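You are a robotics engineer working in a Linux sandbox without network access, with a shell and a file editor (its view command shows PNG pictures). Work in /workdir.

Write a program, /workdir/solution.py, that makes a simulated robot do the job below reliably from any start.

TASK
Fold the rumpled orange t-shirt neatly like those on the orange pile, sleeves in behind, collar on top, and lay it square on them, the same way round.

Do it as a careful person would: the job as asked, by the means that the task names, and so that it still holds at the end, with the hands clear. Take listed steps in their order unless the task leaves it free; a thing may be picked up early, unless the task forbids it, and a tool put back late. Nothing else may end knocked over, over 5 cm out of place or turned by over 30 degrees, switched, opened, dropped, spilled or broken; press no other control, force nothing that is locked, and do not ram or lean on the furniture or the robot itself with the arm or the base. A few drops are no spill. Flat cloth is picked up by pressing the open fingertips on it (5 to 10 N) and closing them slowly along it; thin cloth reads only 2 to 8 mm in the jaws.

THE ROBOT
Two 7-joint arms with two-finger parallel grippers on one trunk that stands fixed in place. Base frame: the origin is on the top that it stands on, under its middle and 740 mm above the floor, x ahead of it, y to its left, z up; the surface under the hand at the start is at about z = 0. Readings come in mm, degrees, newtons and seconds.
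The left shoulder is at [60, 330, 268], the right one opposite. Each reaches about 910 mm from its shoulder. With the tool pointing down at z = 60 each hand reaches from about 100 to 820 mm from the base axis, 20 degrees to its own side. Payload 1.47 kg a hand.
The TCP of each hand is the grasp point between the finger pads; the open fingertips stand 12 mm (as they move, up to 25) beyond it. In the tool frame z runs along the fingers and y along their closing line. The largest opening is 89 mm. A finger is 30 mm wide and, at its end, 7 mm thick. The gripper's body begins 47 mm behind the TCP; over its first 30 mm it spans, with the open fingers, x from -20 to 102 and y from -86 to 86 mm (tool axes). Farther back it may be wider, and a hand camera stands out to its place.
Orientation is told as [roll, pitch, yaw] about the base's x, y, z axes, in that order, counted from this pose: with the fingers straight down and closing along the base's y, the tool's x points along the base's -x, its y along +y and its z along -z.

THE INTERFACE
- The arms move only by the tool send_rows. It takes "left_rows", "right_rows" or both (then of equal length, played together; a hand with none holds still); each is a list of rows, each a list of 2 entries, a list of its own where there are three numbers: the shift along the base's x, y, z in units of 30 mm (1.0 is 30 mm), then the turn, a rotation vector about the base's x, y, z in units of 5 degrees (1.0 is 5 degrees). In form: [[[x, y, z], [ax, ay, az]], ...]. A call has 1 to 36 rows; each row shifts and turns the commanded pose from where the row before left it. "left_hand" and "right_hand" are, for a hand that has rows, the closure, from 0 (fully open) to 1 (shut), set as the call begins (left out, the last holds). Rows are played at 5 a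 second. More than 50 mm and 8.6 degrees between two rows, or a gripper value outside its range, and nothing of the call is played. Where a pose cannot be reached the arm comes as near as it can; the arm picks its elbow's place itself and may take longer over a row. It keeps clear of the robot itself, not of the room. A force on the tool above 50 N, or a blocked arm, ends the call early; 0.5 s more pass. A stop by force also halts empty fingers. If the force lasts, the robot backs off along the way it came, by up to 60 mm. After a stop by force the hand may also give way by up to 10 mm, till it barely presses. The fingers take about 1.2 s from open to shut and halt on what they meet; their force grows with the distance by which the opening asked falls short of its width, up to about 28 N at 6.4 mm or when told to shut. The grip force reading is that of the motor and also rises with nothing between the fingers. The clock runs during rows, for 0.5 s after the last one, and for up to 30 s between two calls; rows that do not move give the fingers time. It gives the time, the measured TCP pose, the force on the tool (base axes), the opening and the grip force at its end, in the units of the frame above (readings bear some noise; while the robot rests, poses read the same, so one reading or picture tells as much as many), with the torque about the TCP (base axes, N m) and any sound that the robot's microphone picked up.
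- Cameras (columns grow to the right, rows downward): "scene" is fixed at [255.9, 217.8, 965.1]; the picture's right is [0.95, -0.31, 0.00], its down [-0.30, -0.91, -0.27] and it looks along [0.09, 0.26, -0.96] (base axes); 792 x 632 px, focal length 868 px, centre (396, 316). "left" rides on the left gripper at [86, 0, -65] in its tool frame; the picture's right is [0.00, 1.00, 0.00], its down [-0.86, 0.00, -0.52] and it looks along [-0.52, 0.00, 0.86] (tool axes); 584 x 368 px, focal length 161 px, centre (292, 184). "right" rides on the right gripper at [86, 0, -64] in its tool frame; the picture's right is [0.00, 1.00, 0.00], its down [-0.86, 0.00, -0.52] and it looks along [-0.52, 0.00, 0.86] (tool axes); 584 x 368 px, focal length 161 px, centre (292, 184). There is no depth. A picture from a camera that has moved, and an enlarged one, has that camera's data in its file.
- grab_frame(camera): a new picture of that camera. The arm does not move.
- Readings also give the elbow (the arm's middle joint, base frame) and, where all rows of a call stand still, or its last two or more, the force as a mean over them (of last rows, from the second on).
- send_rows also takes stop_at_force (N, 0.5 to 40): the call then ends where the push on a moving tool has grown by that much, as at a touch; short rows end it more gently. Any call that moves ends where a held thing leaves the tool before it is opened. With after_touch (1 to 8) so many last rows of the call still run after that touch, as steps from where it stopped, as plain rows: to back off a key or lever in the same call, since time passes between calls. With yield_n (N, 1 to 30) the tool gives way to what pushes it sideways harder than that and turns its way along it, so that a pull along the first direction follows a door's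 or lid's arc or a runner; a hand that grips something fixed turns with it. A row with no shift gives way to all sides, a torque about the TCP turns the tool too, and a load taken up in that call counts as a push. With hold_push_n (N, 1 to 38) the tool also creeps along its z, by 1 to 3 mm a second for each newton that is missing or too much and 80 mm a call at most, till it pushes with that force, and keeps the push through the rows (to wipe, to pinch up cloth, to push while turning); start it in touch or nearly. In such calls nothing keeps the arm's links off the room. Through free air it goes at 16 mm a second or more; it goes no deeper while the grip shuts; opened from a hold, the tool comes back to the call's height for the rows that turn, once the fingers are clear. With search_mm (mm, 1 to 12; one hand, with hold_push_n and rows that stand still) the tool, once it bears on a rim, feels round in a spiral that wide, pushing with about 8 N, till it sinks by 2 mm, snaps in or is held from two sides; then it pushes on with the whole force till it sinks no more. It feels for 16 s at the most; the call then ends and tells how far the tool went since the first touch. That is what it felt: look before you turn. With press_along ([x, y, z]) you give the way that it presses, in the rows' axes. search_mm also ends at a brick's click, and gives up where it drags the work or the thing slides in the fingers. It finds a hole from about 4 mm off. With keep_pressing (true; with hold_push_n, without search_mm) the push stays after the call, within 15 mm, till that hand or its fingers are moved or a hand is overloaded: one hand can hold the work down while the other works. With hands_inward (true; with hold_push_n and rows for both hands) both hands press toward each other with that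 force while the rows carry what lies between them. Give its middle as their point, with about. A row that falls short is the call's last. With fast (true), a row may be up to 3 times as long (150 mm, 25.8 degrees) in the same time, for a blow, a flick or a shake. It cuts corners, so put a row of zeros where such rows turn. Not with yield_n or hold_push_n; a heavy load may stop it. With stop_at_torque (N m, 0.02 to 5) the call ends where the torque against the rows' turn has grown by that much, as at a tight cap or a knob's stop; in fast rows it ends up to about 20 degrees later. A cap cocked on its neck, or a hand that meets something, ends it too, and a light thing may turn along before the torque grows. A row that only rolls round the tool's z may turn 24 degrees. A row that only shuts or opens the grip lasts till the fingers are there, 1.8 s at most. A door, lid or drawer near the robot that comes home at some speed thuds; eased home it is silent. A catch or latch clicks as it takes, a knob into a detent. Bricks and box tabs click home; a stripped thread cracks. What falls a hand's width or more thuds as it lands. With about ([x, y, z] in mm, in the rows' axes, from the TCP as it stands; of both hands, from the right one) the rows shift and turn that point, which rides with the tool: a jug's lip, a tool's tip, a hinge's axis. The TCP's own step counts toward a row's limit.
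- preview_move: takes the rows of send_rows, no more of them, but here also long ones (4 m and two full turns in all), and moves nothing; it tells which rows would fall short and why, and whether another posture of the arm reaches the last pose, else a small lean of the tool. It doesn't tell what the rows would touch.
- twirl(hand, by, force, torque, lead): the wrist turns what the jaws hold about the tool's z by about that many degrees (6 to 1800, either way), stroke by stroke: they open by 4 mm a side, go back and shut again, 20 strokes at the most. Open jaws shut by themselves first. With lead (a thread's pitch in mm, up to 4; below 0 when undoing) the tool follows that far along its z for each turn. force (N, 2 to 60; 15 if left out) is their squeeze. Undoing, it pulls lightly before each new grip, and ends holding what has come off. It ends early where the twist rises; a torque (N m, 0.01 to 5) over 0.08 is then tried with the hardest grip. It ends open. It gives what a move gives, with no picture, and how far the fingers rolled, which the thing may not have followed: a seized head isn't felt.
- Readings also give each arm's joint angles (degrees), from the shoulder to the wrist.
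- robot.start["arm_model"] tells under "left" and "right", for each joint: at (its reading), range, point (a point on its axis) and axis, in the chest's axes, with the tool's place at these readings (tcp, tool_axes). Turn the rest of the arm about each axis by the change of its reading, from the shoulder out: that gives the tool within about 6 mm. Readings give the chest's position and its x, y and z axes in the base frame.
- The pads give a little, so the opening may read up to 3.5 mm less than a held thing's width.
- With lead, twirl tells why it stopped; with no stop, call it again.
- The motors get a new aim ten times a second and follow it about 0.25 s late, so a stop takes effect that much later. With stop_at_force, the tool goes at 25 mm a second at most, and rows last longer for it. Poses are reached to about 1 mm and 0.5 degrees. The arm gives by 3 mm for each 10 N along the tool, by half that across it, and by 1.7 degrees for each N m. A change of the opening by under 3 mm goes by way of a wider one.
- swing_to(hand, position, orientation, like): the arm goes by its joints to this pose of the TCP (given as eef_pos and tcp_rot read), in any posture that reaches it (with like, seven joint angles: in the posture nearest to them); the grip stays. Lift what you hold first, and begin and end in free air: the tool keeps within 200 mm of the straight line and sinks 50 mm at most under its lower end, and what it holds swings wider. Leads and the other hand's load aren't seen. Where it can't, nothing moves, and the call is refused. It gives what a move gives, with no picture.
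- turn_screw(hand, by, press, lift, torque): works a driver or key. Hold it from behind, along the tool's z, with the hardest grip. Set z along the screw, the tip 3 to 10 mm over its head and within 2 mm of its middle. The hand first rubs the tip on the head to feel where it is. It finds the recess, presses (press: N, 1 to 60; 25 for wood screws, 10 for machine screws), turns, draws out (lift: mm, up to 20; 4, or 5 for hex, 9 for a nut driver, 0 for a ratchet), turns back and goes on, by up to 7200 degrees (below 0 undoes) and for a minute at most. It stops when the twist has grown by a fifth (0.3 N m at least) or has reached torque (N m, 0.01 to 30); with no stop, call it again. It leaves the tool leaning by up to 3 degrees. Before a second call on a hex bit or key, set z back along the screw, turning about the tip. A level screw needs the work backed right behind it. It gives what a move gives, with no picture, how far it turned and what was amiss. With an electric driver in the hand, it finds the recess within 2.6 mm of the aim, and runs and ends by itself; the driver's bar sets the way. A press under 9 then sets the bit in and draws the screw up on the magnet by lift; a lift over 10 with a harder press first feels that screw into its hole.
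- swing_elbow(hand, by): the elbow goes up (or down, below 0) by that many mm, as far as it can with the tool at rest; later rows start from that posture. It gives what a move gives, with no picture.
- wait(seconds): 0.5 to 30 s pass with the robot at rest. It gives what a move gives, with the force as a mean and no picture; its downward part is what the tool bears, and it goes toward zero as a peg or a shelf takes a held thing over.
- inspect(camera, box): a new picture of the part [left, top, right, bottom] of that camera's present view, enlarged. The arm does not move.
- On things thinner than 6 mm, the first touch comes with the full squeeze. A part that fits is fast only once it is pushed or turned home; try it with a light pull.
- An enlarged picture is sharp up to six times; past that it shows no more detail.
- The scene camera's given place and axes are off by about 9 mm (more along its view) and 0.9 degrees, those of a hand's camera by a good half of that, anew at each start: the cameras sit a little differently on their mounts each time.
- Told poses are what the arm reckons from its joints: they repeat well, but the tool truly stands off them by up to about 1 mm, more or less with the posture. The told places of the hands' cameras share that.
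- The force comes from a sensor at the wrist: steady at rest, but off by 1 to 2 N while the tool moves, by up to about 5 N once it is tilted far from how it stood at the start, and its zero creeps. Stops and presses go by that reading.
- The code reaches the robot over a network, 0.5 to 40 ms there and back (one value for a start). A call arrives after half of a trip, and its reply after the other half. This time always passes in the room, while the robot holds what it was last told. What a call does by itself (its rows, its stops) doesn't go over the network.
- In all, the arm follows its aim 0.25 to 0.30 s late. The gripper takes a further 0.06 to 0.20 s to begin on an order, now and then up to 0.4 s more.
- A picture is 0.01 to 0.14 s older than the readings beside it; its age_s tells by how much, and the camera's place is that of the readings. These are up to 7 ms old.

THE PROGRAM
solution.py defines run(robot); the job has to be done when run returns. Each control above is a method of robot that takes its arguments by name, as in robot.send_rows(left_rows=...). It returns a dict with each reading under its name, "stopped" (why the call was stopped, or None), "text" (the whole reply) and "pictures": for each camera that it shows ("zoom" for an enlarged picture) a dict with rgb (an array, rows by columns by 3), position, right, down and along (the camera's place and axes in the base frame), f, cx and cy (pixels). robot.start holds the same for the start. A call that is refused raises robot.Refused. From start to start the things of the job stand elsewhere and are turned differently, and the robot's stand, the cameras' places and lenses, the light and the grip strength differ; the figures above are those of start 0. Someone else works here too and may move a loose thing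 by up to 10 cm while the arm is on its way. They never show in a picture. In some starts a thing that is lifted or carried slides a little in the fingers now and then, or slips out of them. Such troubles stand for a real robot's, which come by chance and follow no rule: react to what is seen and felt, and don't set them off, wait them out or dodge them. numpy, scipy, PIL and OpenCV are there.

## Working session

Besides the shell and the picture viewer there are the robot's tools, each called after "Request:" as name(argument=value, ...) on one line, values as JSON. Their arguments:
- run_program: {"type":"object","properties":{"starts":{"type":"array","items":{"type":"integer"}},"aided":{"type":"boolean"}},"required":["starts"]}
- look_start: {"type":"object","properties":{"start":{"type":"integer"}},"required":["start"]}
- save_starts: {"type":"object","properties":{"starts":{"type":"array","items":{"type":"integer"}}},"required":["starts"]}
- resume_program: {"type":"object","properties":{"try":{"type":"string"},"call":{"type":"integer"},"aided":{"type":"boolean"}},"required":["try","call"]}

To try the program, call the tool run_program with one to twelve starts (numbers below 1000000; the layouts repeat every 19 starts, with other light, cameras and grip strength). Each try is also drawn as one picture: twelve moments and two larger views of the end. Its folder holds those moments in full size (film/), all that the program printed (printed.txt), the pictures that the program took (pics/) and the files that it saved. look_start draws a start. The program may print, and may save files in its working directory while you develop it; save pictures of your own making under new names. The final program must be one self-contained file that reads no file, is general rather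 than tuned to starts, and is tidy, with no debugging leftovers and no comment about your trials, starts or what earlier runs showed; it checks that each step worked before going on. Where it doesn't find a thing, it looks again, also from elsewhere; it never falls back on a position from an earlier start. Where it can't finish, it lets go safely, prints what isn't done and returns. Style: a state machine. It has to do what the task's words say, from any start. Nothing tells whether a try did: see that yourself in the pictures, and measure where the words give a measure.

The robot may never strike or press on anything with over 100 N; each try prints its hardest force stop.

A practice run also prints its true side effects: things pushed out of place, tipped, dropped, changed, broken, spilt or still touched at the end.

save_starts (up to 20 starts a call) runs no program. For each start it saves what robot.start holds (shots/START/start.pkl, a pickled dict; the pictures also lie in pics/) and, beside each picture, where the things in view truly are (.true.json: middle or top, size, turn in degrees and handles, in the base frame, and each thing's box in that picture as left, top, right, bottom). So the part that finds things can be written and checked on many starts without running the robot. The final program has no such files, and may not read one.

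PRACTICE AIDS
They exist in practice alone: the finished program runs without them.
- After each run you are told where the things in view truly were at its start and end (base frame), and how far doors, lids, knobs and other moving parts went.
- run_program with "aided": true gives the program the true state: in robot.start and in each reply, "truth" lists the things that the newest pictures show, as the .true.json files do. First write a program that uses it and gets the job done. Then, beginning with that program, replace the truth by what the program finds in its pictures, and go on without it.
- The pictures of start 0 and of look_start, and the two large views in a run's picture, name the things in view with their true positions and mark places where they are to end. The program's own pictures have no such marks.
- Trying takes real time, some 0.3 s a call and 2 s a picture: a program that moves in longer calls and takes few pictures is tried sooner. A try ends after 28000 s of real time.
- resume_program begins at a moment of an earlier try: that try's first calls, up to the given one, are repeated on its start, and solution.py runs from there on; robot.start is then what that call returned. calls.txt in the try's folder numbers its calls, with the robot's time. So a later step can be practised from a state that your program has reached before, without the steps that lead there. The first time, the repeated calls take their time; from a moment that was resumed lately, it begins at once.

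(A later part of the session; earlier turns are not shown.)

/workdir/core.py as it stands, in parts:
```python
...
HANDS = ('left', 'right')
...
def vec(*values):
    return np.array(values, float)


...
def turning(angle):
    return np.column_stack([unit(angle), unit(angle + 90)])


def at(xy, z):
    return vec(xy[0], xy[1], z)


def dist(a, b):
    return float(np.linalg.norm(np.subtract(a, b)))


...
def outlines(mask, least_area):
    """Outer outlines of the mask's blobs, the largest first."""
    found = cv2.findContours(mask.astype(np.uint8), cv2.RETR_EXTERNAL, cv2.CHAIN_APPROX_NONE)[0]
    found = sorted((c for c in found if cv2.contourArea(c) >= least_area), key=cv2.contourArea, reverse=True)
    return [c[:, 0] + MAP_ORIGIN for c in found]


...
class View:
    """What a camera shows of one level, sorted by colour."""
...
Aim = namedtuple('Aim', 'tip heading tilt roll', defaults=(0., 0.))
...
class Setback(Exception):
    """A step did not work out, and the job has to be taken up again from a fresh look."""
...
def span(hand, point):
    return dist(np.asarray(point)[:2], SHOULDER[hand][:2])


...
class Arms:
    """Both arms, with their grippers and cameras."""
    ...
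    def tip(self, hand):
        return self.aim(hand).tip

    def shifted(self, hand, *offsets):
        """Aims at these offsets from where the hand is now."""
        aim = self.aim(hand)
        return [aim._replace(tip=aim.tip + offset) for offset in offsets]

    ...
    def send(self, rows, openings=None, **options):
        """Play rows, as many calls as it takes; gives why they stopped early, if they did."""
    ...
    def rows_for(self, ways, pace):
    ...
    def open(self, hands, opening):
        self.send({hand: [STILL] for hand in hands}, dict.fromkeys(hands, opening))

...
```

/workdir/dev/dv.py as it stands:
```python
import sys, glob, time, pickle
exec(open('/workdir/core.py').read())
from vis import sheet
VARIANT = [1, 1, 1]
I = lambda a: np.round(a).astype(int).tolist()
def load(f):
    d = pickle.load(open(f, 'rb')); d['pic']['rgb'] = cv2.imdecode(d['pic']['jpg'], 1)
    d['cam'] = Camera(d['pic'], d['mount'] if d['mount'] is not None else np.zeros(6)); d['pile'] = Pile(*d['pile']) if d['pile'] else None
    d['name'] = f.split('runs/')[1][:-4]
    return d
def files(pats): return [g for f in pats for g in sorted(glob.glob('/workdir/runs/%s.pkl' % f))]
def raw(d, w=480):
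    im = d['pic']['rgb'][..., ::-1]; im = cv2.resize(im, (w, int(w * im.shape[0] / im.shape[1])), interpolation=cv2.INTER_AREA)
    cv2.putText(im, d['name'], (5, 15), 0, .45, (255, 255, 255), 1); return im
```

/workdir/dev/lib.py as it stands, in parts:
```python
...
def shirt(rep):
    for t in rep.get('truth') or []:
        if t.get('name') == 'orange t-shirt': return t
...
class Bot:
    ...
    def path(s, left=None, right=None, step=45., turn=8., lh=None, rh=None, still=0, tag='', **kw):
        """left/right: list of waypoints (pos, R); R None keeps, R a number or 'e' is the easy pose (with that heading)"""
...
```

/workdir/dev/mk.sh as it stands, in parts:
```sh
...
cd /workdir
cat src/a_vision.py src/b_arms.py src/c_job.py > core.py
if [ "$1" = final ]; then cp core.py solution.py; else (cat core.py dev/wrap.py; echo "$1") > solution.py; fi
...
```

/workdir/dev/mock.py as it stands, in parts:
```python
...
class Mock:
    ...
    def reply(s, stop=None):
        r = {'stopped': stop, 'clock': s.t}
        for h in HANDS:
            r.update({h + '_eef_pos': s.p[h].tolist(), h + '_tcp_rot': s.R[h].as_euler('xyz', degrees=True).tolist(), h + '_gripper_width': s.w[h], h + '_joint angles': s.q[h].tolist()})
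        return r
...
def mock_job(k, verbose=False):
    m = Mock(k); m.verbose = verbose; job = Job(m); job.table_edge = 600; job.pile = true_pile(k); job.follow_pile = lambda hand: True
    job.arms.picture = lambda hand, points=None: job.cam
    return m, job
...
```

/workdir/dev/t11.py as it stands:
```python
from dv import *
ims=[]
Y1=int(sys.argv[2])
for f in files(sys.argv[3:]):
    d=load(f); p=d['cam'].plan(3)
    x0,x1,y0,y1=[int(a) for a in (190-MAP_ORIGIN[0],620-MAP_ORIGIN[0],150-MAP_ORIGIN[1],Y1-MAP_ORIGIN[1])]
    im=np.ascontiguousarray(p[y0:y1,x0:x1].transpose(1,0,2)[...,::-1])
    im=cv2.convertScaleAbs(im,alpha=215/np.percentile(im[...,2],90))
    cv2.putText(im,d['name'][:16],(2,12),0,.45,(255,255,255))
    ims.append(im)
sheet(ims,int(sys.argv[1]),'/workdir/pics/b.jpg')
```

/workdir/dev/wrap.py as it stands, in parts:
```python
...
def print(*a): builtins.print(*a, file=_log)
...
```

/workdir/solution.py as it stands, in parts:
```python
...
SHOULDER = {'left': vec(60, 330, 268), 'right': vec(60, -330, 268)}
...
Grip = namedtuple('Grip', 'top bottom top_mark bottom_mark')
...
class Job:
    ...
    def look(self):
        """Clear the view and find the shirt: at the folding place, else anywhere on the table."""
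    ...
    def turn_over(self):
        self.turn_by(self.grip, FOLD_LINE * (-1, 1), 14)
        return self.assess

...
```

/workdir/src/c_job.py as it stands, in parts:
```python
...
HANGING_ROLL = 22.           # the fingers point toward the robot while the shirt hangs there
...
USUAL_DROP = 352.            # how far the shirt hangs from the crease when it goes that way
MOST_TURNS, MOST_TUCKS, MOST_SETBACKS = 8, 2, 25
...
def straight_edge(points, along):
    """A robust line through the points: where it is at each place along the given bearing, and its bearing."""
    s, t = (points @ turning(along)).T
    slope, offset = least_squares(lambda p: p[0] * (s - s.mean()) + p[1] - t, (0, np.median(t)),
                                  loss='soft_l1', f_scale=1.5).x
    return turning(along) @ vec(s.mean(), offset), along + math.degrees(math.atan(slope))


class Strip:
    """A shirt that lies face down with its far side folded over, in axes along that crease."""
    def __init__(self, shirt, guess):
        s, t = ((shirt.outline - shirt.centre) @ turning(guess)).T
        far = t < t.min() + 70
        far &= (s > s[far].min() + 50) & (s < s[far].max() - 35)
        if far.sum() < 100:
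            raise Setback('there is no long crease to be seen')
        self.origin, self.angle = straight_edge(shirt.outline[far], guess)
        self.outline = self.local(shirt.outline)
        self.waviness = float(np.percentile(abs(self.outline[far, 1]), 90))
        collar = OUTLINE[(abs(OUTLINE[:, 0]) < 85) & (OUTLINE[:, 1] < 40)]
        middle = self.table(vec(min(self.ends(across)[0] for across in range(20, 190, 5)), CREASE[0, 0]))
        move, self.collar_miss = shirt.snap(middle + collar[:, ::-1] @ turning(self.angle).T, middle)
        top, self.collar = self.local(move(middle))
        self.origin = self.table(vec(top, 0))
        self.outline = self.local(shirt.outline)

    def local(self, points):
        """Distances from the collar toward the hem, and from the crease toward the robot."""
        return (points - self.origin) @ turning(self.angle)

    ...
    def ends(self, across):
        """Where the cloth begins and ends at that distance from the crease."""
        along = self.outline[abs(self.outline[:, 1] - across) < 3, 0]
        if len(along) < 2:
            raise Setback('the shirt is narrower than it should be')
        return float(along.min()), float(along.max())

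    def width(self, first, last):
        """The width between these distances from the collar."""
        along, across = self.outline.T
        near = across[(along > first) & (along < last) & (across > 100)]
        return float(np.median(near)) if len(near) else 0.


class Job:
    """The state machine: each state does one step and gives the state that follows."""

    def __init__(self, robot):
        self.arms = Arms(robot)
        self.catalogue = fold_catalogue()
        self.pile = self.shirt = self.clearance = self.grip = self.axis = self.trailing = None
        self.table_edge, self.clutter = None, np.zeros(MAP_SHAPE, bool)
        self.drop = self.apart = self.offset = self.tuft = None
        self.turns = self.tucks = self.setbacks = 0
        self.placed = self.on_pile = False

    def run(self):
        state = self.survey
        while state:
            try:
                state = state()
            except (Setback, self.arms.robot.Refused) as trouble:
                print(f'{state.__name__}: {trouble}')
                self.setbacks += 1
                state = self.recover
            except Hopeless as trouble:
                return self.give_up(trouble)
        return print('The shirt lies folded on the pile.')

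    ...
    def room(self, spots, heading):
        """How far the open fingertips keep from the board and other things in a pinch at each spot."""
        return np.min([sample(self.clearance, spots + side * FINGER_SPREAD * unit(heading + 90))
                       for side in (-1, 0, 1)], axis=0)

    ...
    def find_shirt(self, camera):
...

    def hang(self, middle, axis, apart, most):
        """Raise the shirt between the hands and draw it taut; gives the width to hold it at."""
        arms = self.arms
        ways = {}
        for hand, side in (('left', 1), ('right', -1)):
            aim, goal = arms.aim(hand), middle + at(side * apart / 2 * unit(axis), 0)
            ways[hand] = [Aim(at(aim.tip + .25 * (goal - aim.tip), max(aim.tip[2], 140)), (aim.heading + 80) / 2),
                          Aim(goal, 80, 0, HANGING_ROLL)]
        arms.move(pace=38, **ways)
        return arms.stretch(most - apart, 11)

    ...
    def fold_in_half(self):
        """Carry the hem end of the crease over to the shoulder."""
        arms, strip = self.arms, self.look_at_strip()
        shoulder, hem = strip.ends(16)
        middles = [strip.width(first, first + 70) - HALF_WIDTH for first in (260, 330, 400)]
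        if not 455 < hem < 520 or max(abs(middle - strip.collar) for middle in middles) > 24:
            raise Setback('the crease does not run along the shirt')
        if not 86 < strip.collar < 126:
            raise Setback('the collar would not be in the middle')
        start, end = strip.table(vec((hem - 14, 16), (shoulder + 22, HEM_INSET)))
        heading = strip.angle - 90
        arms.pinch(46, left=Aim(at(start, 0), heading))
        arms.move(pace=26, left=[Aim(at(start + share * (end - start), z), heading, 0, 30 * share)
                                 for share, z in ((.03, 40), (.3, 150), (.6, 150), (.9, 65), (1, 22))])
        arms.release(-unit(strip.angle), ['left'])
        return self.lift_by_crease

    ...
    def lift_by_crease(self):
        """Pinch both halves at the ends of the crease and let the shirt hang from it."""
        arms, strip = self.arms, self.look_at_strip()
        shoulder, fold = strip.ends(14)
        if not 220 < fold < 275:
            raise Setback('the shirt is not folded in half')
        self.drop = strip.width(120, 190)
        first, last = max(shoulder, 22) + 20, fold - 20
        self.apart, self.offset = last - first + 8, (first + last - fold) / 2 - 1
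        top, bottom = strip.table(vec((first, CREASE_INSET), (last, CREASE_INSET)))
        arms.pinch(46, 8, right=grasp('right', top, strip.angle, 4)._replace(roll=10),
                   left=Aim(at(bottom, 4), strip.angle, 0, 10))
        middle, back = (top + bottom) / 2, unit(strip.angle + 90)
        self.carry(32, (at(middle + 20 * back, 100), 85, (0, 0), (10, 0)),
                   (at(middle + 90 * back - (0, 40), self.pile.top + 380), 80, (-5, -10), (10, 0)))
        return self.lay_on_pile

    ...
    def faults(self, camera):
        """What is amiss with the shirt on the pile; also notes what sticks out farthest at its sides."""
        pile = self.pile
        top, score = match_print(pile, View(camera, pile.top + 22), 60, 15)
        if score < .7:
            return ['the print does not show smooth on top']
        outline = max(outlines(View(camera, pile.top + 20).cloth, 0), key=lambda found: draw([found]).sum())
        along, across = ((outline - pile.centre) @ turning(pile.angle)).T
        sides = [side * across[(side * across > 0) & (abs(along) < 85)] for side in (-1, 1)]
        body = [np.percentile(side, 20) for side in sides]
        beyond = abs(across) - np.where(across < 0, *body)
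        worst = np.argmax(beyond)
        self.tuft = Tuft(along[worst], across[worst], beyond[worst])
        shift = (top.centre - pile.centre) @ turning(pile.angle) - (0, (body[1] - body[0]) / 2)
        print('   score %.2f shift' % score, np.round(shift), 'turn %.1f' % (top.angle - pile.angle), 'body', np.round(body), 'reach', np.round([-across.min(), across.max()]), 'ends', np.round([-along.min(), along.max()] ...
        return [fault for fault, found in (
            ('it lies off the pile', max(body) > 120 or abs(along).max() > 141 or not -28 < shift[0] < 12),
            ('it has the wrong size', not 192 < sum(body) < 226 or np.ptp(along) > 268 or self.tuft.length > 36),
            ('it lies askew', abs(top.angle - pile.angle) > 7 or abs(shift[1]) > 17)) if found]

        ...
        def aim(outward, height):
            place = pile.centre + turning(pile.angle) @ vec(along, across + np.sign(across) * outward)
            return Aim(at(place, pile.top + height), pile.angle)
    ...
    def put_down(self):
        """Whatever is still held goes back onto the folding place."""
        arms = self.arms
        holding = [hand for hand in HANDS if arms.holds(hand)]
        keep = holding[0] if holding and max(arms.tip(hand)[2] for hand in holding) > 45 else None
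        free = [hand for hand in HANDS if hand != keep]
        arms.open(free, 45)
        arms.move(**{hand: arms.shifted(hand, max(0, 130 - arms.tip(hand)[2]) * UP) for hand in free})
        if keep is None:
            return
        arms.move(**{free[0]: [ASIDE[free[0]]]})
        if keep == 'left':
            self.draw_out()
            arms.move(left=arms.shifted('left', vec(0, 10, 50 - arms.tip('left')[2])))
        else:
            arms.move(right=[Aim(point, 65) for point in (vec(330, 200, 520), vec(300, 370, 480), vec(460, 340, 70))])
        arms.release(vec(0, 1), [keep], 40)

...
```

```bash
cd /workdir/dev && python t11.py 4 730 '048*/*fold_in_half_left'
```

```text
(no output)
```

View /workdir/pics/b.jpg

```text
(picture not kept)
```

```bash
cd /workdir/dev && python - <<'E'
from dv import *
import json
f=files(['044*/*check_right'])[0]; d=load(f)
for t in d['truth'] or []: print(json.dumps(t)[:700])
# my measure of the old pile alone, by the same recipe
for f in files(['048*/02[0-9]_assess_right','048*/03[0-9]_assess_right'])[:12]:
    d=load(f); pile=d['pile']
    o=[]
    for z in (pile.top-15,pile.top-5):
        outline=min(outlines(View(d['cam'],z).cloth,20000),key=lambda c:dist(c.mean(0),pile.centre))
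        along,across=((outline-pile.centre)@turning(pile.angle)).T
        sides=[s*across[(s*across>0)&(abs(along)<85)] for s in (-1,1)]
        o.append((I([np.percentile(s,20) for s in sides]),I([-across.min(),across.max()]),I([-along.min(),along.max()])))
    print(d['name'],round(pile.length),round(pile.width),round(pile.top),o)
E
cat t9.py | head -40
```

```text
{"name": "orange t-shirt", "centre": [355.0, -22.0, 64.0], "corners": [[497.0, -68.0, 62.0], [396.0, 112.0, 78.0], [207.0, 30.0, 56.0], [281.0, -159.0, 57.0]], "top_z": 91.0, "own_corners": [[265.0, -114.0, 58.0], [230.0, -19.0, 62.0], [345.0, -81.0, 67.0], [347.0, 11.0, 51.0]], "lies_open": 0.28, "neck": [250.0, -82.0, 62.0]}
{"name": "folded orange t-shirt", "centre": [346.0, -25.0, 40.0], "size": [215.0, 244.0, 21.0], "yaw": 114.0, "tilt": 0, "foot_top_z": [30.0, 50.0]}
{"name": "folded orange t-shirt", "centre": [338.0, -35.0, 19.0], "size": [215.0, 244.0, 21.0], "yaw": 111.0, "tilt": 0, "foot_top_z": [7.0, 31.0]}
{"name": "shirt board", "centre": [342.0, -30.0, 5.0], "size": [260.0, 310.0, 9.0], "yaw": 113.0, "tilt": 0, "foot_top_z": [0.0, 9.0]}
048_start77/028_assess_right 224 199 49 [([103, 102], [111, 106], [122, 120]), ([100, 100], [108, 104], [118, 117])]
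048_start85/028_assess_right 217 193 54 [([100, 100], [106, 104], [117, 117]), ([97, 97], [103, 101], [115, 114])]
048_start90/028_assess_right 218 194 42 [([100, 100], [108, 104], [118, 117]), ([96, 98], [105, 102], [115, 114])]
048_start91/028_assess_right 217 193 51 [([100, 100], [108, 103], [117, 117]), ([97, 97], [105, 101], [115, 114])]
048_start76/030_assess_right 221 197 51 [([102, 102], [109, 106], [120, 119]), ([99, 99], [106, 103], [117, 116])]
048_start80/031_assess_right 219 196 46 [([100, 101], [109, 105], [120, 118]), ([97, 99], [106, 103], [117, 115])]
048_start81/036_assess_right 224 200 51 [([102, 103], [112, 108], [123, 121]), ([99, 101], [109, 105], [120, 117])]
048_start82/036_assess_right 227 202 41 [([104, 105], [111, 108], [122, 121]), ([101, 102], [107, 106], [120, 118])]
048_start86/033_assess_right 221 197 55 [([101, 102], [110, 106], [120, 119]), ([98, 99], [107, 103], [118, 116])]
048_start88/032_assess_right 219 194 40 [([99, 101], [107, 105], [118, 117]), ([96, 99], [104, 103], [116, 114])]
048_start92/032_assess_right 219 195 44 [([100, 100], [109, 104], [120, 117]), ([97, 98], [105, 102], [117, 114])]
048_start93/034_assess_right 218 195 48 [([100, 100], [108, 104], [118, 117]), ([97, 98], [105, 102], [116, 114])]
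import re,glob,sys,numpy as np
rows=[]
for dd in sorted(glob.glob('/workdir/runs/04[456789]_start*')):
    try: L=open(dd+'/log.txt').read()
    except: continue
    run=int(dd.split('/')[-1][:3]); st=int(dd.split('start')[1])
    strips=[];fresh=False;pics=[]
    for l in L.split('\n'):
        m=re.match(r'#\d+ picture (\d+_(fold_in_half|lift_by_crease)_left)',l)
        if m: pic=m[1]
        m=re.match(r'   strip angle (\S+) wav (\S+) collar (\S+) miss (\S+) ends (\[.*\]) widths (\[.*\])',l)
        if m: strips.append((float(m[3]),eval(m[5]),eval(m[6]),pic))
        if l.startswith('== lay_on_pile'): fresh=True
        m=re.match(r'   score (\S+) shift \[(.*?)\] turn (\S+) body \[(.*?)\] reach \[(.*?)\] ends \[(.*?)\]',l)
        if m and fresh:
            fresh=False
            f=lambda s:[float(v) for v in s.split()]
            a,b=strips[-2:]
            c=a[0]; drop=b[2][1]
            if run==44:
                w=np.clip(2*c+16,202,222); under,over=286-1.5*w,w/2-119; inset=18 if st in (39,41,46,48,51,54) else 15
            else: under,over,inset=233-.3*drop-1.5*c,c/2-66,17
            sh=f(m[2]); body=f(m[4]); pr=sh[1]+(body[1]-body[0])/2
            rows.append(dict(n='%03d_start%d'%(run,st),pics=(a[3],b[3]),c1=c,c2=b[0],sh1=a[2][0],sh2=b[2][0],drop1=a[2][1],drop=drop,body=np.mean(a[2][3:]),w2=a[2][2],under=under,over=over,inset=inset,L=body[0],R=body[1],pr=pr,along=sh[0],turn=float(m[3]),reach=f(m[5])[1],ends=f(m[6]),fold=b[1][1],hem=a[1][1],shoulder=b[1][0]))
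if __name__=='__main__':
  for r in rows: print(r['n'],' '.join('%s %4.0f'%(k,r[k]) for k in ('c1','c2','sh2','drop','body','under','over','L','R','pr','reach','along','turn','fold')),'| toR %3.0f toL %3.0f'%(r['R']-r['pr'],r['L']+r['pr']))
  def fit(y,ks):
    A=np.array([[r[k] for k in ks] for r in rows]); mu=A.mean(0); Y=np.array([y(r) for r in rows])
    X=np.column_stack([A-mu,np.ones(len(A))]); c=np.linalg.lstsq(X,Y,rcond=None)[0]
    H=X@np.linalg.pinv(X); loo=(Y-X@c)/(1-np.diag(H))
    print('   ',dict(zip(ks,np.round(c,2))),'mean',np.round(mu),'%.1f'%c[-1],'loo %.1f (sd %.1f)'%(loo.std(),Y.std()))
  for name,y in (('toR',lambda r:r['R']-r['pr']),('toL',lambda r:r['L']+r['pr']),('L',lambda r:r['L']),('R',lambda r:r['R']),('pr',lambda r:r['pr']),('reach',lambda r:r['reach'])):
    print(name)
    for ks in (['drop'],['body'],['sh2'],['c1'],['drop','under'],['body','under'],['drop','body','under'],['drop','under','over'],['drop','body','under','over'],['sh2','drop','under','over']): fit(y,ks)
```

```bash
cd /workdir && cp -r src src_1320 && python - <<'E'
import sys; sys.path.insert(0,'dev'); from sub import sub
sub('src/c_job.py', [
("""        s, t = ((shirt.outline - shirt.centre) @ turning(guess)).T
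        far = t < t.min() + 70
        far &= (s > s[far].min() + 50) & (s < s[far].max() - 35)
        if far.sum() < 100:
            raise Setback('there is no long crease to be seen')
        self.origin, self.angle = straight_edge(shirt.outline[far], guess)
        self.outline = self.local(shirt.outline)
""","""        self.origin, self.angle = shirt.centre, guess
        for band in (55, 30):
            along, across = self.local(shirt.outline).T
            far = across < across.min() + band
            far &= (along > along[far].min() + 45) & (along < along[far].max() - 30)
            if far.sum() < 90:
                raise Setback('there is no long crease to be seen')
            self.origin, self.angle = straight_edge(shirt.outline[far], self.angle)
        self.outline = self.local(shirt.outline)
"""),
("""            raise Setback('the collar would not be in the middle')
""","""            raise Setback('the collar would not be in the middle')
        if strip.drop() < USUAL_DROP - 17 and self.turns < MOST_TURNS:
            raise Setback('the shirt lies in pleats')
"""),
("""        self.drop = strip.width(120, 190)
""","""        self.drop = strip.drop()
"""),
("""        return float(np.median(near)) if len(near) else 0.
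""","""        return float(np.median(near)) if len(near) else 0.

    def drop(self):
        \"\"\"The width at the near sleeve, by which the shirt will hang down from the crease.\"\"\"
        return self.width(120, 190)
"""),
("""            ways[hand] = [Aim(at(aim.tip + .25 * (goal - aim.tip), max(aim.tip[2], 140)), (aim.heading + 80) / 2),
                          Aim(goal, 80, 0, HANGING_ROLL)]
""","""            raised = at(aim.tip + .25 * (goal - aim.tip), max(aim.tip[2], 140))
            crowded = hand == 'right' and self.by_left_shoulder() and aim.tip[1] < arms.tip('left')[1]
            ways[hand] = [Aim(raised, (aim.heading + 80) / 2, 0, HANGING_ROLL if crowded else 0),
                          Aim(goal, 80, 0, HANGING_ROLL)]
"""),
("""    def hang(self, middle, axis, apart, most):
""","""    def by_left_shoulder(self):
        \"\"\"Whether the right hand is so near the left shoulder that its body has little room.\"\"\"
        return span('left', self.arms.tip('right')) < 260

    def hang(self, middle, axis, apart, most):
"""),
("""        free = [hand for hand in HANDS if hand != keep]
        arms.open(free, 45)
""","""        free = [hand for hand in HANDS if hand != keep]
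        if self.by_left_shoulder() and arms.tip('right')[2] > 60:      # opening makes the hand wider
            arms.send(arms.rows_for({'right': arms.shifted('right', vec(35, -35, 0))}, 25))
        arms.open(free, 45)
"""),
("""        print('   score %.2f shift' % score, np.round(shift), 'turn %.1f' % (top.angle - pile.angle), 'body', np.round(body), 'reach', np.round([-across.min(), across.max()]), 'ends', np.round([-along.min(), along.max()]), 'tuft', np.round(self.tuft))
""",""),
("""            except (Setback, self.arms.robot.Refused) as trouble:
                print(f'{state.__name__}: {trouble}')
""","""            except self.troubles as trouble:
                print(f'{state.__name__}: {trouble}')
"""),
("""        except (Setback, self.arms.robot.Refused) as trouble:
            print(f'The hands""","""        except self.troubles as trouble:
            print(f'The hands"""),
("""        self.arms = Arms(robot)
        self.catalogue""","""        self.arms = Arms(robot)
        self.troubles = (Setback, robot.Refused, ValueError, IndexError)      # the last two: a senseless outline
        self.catalogue"""),
])
E
dev/mk.sh final; cd dev; python - <<'E'
from dv import *
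# strips: old against new
import re
for f in files(['04[458]*/*fold_in_half_left','04[458]*/*lift_by_crease_left']):
    d=load(f); job=Job.__new__(Job); job.pile=d['pile']; job.table_edge=d['edge']
    sh,_=job.find_shirt(d['cam'])
    log=open(f.rsplit('/',1)[0]+'/log.txt').read(); k=log.index(f.rsplit('/',1)[1][:-4]); old=log[k:].split('\n')[1]
    m=re.match(r'   strip angle (\S+) wav (\S+) collar (\S+) miss (\S+)',old)
    try:
        s=Strip(sh,d['axis'])
        if not m or abs(s.angle-float(m[1]))>.8 or abs(s.waviness-float(m[2]))>1.5 or abs(s.collar-float(m[3]))>4 or s.collar_miss>4.5:
            print(d['name'],'%.1f %.1f %.1f %.1f'%(s.angle,s.waviness,s.collar,s.collar_miss),I(s.ends(15)),'| old',old[:80])
    except Setback as e: print(d['name'],e,'| old',old[:80])
print('done')
E
```

```text
built
044_start39/116_fold_in_half_left 93.9 1.1 102.4 2.9 [23, 500] | old    strip angle 94.0 wav 1.1 collar 96.4 miss 2.8 ends [24, 500] widths [304, 346
044_start41/185_fold_in_half_left 93.6 1.6 108.5 2.9 [30, 500] | old    strip angle 93.6 wav 1.3 collar 96.4 miss 3.1 ends [29, 499] widths [289, 352
044_start46/166_fold_in_half_left 93.8 2.7 104.4 2.9 [26, 495] | old    strip angle 93.8 wav 2.7 collar 90.3 miss 3.0 ends [24, 495] widths [289, 341
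044_start48/109_fold_in_half_left 93.1 2.3 94.3 2.9 [22, 493] | old    strip angle 93.0 wav 2.6 collar 106.3 miss 2.9 ends [22, 493] widths [291, 34
044_start56/090_fold_in_half_left 94.6 1.9 90.5 3.4 [25, 505] | old    strip angle 94.7 wav 1.7 collar 102.5 miss 3.3 ends [25, 505] widths [298, 35
045_start57/117_fold_in_half_left 94.1 3.5 100.4 3.4 [23, 492] | old    strip angle 94.0 wav 3.6 collar 114.4 miss 3.2 ends [23, 492] widths [295, 34
045_start61/109_fold_in_half_left 93.9 2.0 118.5 2.7 [23, 498] | old    strip angle 93.8 wav 1.9 collar 104.4 miss 2.9 ends [22, 497] widths [297, 35
045_start62/129_fold_in_half_left 96.2 3.4 115.0 2.8 [34, 485] | old    strip angle 96.0 wav 3.1 collar 111.0 miss 2.8 ends [35, 486] widths [290, 33
045_start69/142_fold_in_half_left 90.2 3.2 116.0 2.1 [27, 503] | old    strip angle 90.1 wav 2.9 collar 112.0 miss 2.3 ends [28, 505] widths [312, 36
048_start76/115_fold_in_half_left 94.4 1.7 102.6 3.4 [27, 498] | old    strip angle 94.4 wav 1.7 collar 116.6 miss 3.2 ends [26, 498] widths [285, 34
044_start41/102_lift_by_crease_left 92.6 0.8 112.4 3.2 [23, 251] | old    strip angle 92.5 wav 1.0 collar 98.3 miss 3.3 ends [22, 250] widths [294, 353
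044_start41/207_lift_by_crease_left 92.9 0.8 98.3 3.1 [25, 247] | old    strip angle 92.6 wav 0.8 collar 112.4 miss 3.0 ends [26, 248] widths [291, 35
044_start56/099_lift_by_crease_left 91.0 0.8 110.1 3.1 [25, 261] | old    strip angle 91.0 wav 0.6 collar 94.1 miss 3.2 ends [26, 261] widths [302, 364
045_start68/096_lift_by_crease_left 94.1 1.0 114.7 3.3 [24, 247] | old    strip angle 94.1 wav 1.1 collar 96.6 miss 3.3 ends [25, 247] widths [285, 355
048_start77/103_lift_by_crease_left 94.7 0.6 104.7 3.3 [22, 244] | old    strip angle 96.1 wav 27.2 collar 106.8 miss 3.3 ends [22, 243] widths [284, 3
048_start81/146_lift_by_crease_left 92.8 1.1 104.3 3.8 [22, 249] | old    strip angle 92.9 wav 1.0 collar 108.3 miss 3.7 ends [22, 249] widths [298, 34
done
```

```bash
cd /workdir/dev && cat > t12.py <<'E'
from mock import *
Mock.swing_to=lambda s,**k: s.reply()
for f,g in (('048_start88/082_assess_left',[[272,390],[534,674]]),('048_start88/082_assess_left',[[236,345],[288,640]]),('048_start88/082_assess_left',[[226,263],[294,601]]),('048_start88/082_assess_left',[[244,360],[319,643]]),('048_start88/082_assess_left',[[280,326],[530,649]]),('048_start88/082_assess_left',[[264,387],[577,125]])):
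  for new in (0,1):
    d=load(files([f])[0]); m,job=mock_job(12); job.pile=d['pile']; job.cam=d['cam']; job.look()
    if not new: job.by_left_shoulder=lambda: False
    job.grip=Grip(vec(*g[0]),vec(*g[1]),vec(142,53),vec(164,468))
    m.worst={}
    orig=m.links
    near=[]
    def links(h):
        if h=='right':
            R=m.R[h].as_matrix()*(-1,1,-1); p=m.p[h]
            box=np.array([p+R@vec(x,y,z) for x in np.linspace(-20,102,6) for y in (-86,86) for z in (-47,-77,-110)])
            near.append(np.linalg.norm(box-SHOULDER['left'],axis=1).min())
        return orig(h)
    m.links=links
    try: job.turn_over()
    except Setback as e: print('SETBACK',e)
    print(g,new,m.worst,'body to shoulder %.0f'%min(near),'%.1fs'%m.t)
E
python t12.py; awk 'length>120{print FILENAME": "FNR": "length}' ../solution.py
```

```text
[[272, 390], [534, 674]] 0 {'lex': 47, 'lreach': 44, 'lj7': 128, 'lj6': 66, 'rex': 102, 'rreach': 38, 'rj7': 95, 'rj6': 104, 'gap': 49, 'post': 49} body to shoulder 100 22.9s
[[272, 390], [534, 674]] 1 {'lex': 47, 'lreach': 44, 'lj7': 128, 'lj6': 66, 'rex': 109, 'rreach': 39, 'rj7': 95, 'rj6': 104, 'gap': 49, 'post': 70} body to shoulder 124 22.9s
[[236, 345], [288, 640]] 0 {'lex': 6, 'lreach': 81, 'lj7': 116, 'lj6': 65, 'rex': 100, 'rreach': 38, 'rj7': 95, 'rj6': 104, 'gap': 52, 'post': 38} body to shoulder 78 22.5s
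[[236, 345], [288, 640]] 1 {'lex': 6, 'lreach': 81, 'lj7': 116, 'lj6': 65, 'rex': 107, 'rreach': 39, 'rj7': 95, 'rj6': 104, 'gap': 52, 'post': 66} body to shoulder 91 22.7s
[[226, 263], [294, 601]] 0 {'lex': 1, 'lreach': 66, 'lj7': 120, 'lj6': 66, 'rex': 91, 'rreach': 36, 'rj7': 95, 'rj6': 101, 'gap': 50, 'post': 36} body to shoulder 76 22.1s
[[226, 263], [294, 601]] 1 {'lex': 1, 'lreach': 66, 'lj7': 120, 'lj6': 66, 'rex': 98, 'rreach': 39, 'rj7': 95, 'rj6': 99, 'gap': 50, 'post': 67} body to shoulder 100 22.3s
[[244, 360], [319, 643]] 0 {'lex': 13, 'lreach': 83, 'lj7': 116, 'lj6': 65, 'rex': 101, 'rreach': 38, 'rj7': 95, 'rj6': 105, 'gap': 52, 'post': 41} body to shoulder 83 22.3s
[[244, 360], [319, 643]] 1 {'lex': 13, 'lreach': 83, 'lj7': 116, 'lj6': 65, 'rex': 108, 'rreach': 39, 'rj7': 95, 'rj6': 105, 'gap': 52, 'post': 67} body to shoulder 100 22.5s
[[280, 326], [530, 649]] 0 {'lex': 46, 'lreach': 43, 'lj7': 128, 'lj6': 66, 'rex': 99, 'rreach': 37, 'rj7': 95, 'rj6': 105, 'gap': 49, 'post': 53} body to shoulder 104 22.7s
[[280, 326], [530, 649]] 1 {'lex': 46, 'lreach': 43, 'lj7': 128, 'lj6': 66, 'rex': 106, 'rreach': 39, 'rj7': 95, 'rj6': 105, 'gap': 49, 'post': 82} body to shoulder 132 22.7s
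[[264, 387], [577, 125]] 0 {'lex': 4, 'lreach': 42, 'lj7': 129, 'lj6': 66, 'rex': 99, 'rreach': 37, 'rj7': 93, 'rj6': 103, 'gap': -32, 'post': 50} body to shoulder 95 25.1s
[[264, 387], [577, 125]] 1 {'lex': 4, 'lreach': 42, 'lj7': 129, 'lj6': 66, 'rex': 99, 'rreach': 37, 'rj7': 93, 'rj6': 103, 'gap': -32, 'post': 50} body to shoulder 95 25.1s
```

```bash
cd /workdir && python - <<'E'
import sys; sys.path.insert(0,'dev'); from sub import sub
sub('src/c_job.py', [
("""        \"\"\"Whether the right hand is so near the left shoulder that its body has little room.\"\"\"
        return span('left', self.arms.tip('right')) < 260
""","""        \"\"\"Whether the right hand is near the left shoulder, on the side where that bulges out.\"\"\"
        left, right = map(self.arms.tip, HANDS)
        return span('left', right) < 260 and right[1] < left[1]
"""),
("""            crowded = hand == 'right' and self.by_left_shoulder() and aim.tip[1] < arms.tip('left')[1]
            ways[hand] = [Aim(raised, (aim.heading + 80) / 2, 0, HANGING_ROLL if crowded else 0),
                          Aim(goal, 80, 0, HANGING_ROLL)]
""","""            roll = HANGING_ROLL if hand == 'right' and self.by_left_shoulder() else 0
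            ways[hand] = [Aim(raised, (aim.heading + 80) / 2, 0, roll), Aim(goal, 80, 0, HANGING_ROLL)]
"""),
])
E
dev/mk.sh final; cd dev; python t12.py | cut -c1-40,130-; cat > unused.py <<'E'
import ast,collections
src=open('/workdir/solution.py').read(); t=ast.parse(src)
loads=collections.Counter(); stores={}
for n in ast.walk(t):
    if isinstance(n,ast.Name):
        if isinstance(n.ctx,ast.Load): loads[n.id]+=1
        else: stores.setdefault(n.id,n.lineno)
    elif isinstance(n,ast.Attribute):
        if isinstance(n.ctx,ast.Load): loads[n.attr]+=1
        else: stores.setdefault(n.attr,n.lineno)
    elif isinstance(n,(ast.FunctionDef,ast.ClassDef)): stores.setdefault(n.name,n.lineno)
    elif isinstance(n,ast.arg): stores.setdefault(n.arg,n.lineno)
print('never read:',{k:v for k,v in stores.items() if not loads[k]})
for f in ast.walk(t):
    if isinstance(f,ast.FunctionDef):
        L={n.id for n in ast.walk(f) if isinstance(n,ast.Name) and isinstance(n.ctx,ast.Load)}
        S={n.id for n in ast.walk(f) if isinstance(n,ast.Name) and isinstance(n.ctx,ast.Store)}|{a.arg for a in f.args.args}
        if S-L-{'_','self'}: print(f.name,S-L-{'_','self'})
import builtins
names=set(stores)|set(dir(builtins))|{'math','np','cv2','namedtuple','least_squares','minimize','Rotation','trouble','refusal'}
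print('undefined:',{n.id for n in ast.walk(t) if isinstance(n,ast.Name) and n.id not in names})
E
python unused.py; grep -n "print(" ../solution.py
```

```text
built
[[272, 390], [534, 674]] 0 {'lex': 47, '': 49, 'post': 49} body to shoulder 100 22.9s
[[272, 390], [534, 674]] 1 {'lex': 47, '': 49, 'post': 70} body to shoulder 124 22.9s
[[236, 345], [288, 640]] 0 {'lex': 6, 'l: 52, 'post': 38} body to shoulder 78 22.5s
[[236, 345], [288, 640]] 1 {'lex': 6, 'l: 52, 'post': 66} body to shoulder 91 22.7s
[[226, 263], [294, 601]] 0 {'lex': 1, 'l 50, 'post': 36} body to shoulder 76 22.1s
[[226, 263], [294, 601]] 1 {'lex': 1, 'l50, 'post': 67} body to shoulder 100 22.3s
[[244, 360], [319, 643]] 0 {'lex': 13, '': 52, 'post': 41} body to shoulder 83 22.3s
[[244, 360], [319, 643]] 1 {'lex': 13, '': 52, 'post': 67} body to shoulder 100 22.5s
[[280, 326], [530, 649]] 0 {'lex': 46, ': 49, 'post': 53} body to shoulder 104 22.7s
[[280, 326], [530, 649]] 1 {'lex': 46, '': 49, 'post': 82} body to shoulder 132 22.7s
[[264, 387], [577, 125]] 0 {'lex': 4, 'l -32, 'post': 50} body to shoulder 95 25.1s
[[264, 387], [577, 125]] 1 {'lex': 4, 'l -32, 'post': 50} body to shoulder 95 25.1s
never read: {'__init__': 112, '__doc__': 158, '_': 225}
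undefined: set()
190:def footprint(pile, end_margin=0., side_margin=0.):
208:    box = [at(corner, z) for corner in footprint(pile, margin, margin) for z in (0, pile.top)]
212:def match_print(pile, view, reach, turn):
590:            print(f'the {hand} arm cannot swing: {refusal}')
766:                print(f'{state.__name__}: {trouble}')
771:        return print('The shirt lies folded on the pile.')
778:            print(f'The hands could not be withdrawn: {trouble}')
779:        print(f'Not done: the shirt does not lie neatly folded on the pile ({reason}).')
814:    def sight_print(self, hand):
817:        pile, score = match_print(self.pile, view, 110, 15)
826:            sightings += self.sight_print(hand)
843:        sightings['left'] = self.sight_print('left')
868:        board = draw([footprint(self.pile, *BOARD_MARGINS)])
879:        pile, score = match_print(self.pile, self.pile_view(hand, self.pile.top, 240), 120, 30)
1014:        start = max(240., footprint(self.pile)[:, 1].max() + 50)
1079:        end = vec(far, max(130, max(y - .6 * (far - x) + 50 for x, y in footprint(self.pile))))
1212:        print(f'check: {faults}')
1218:        top, score = match_print(pile, View(camera, pile.top + 22), 60, 15)
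```

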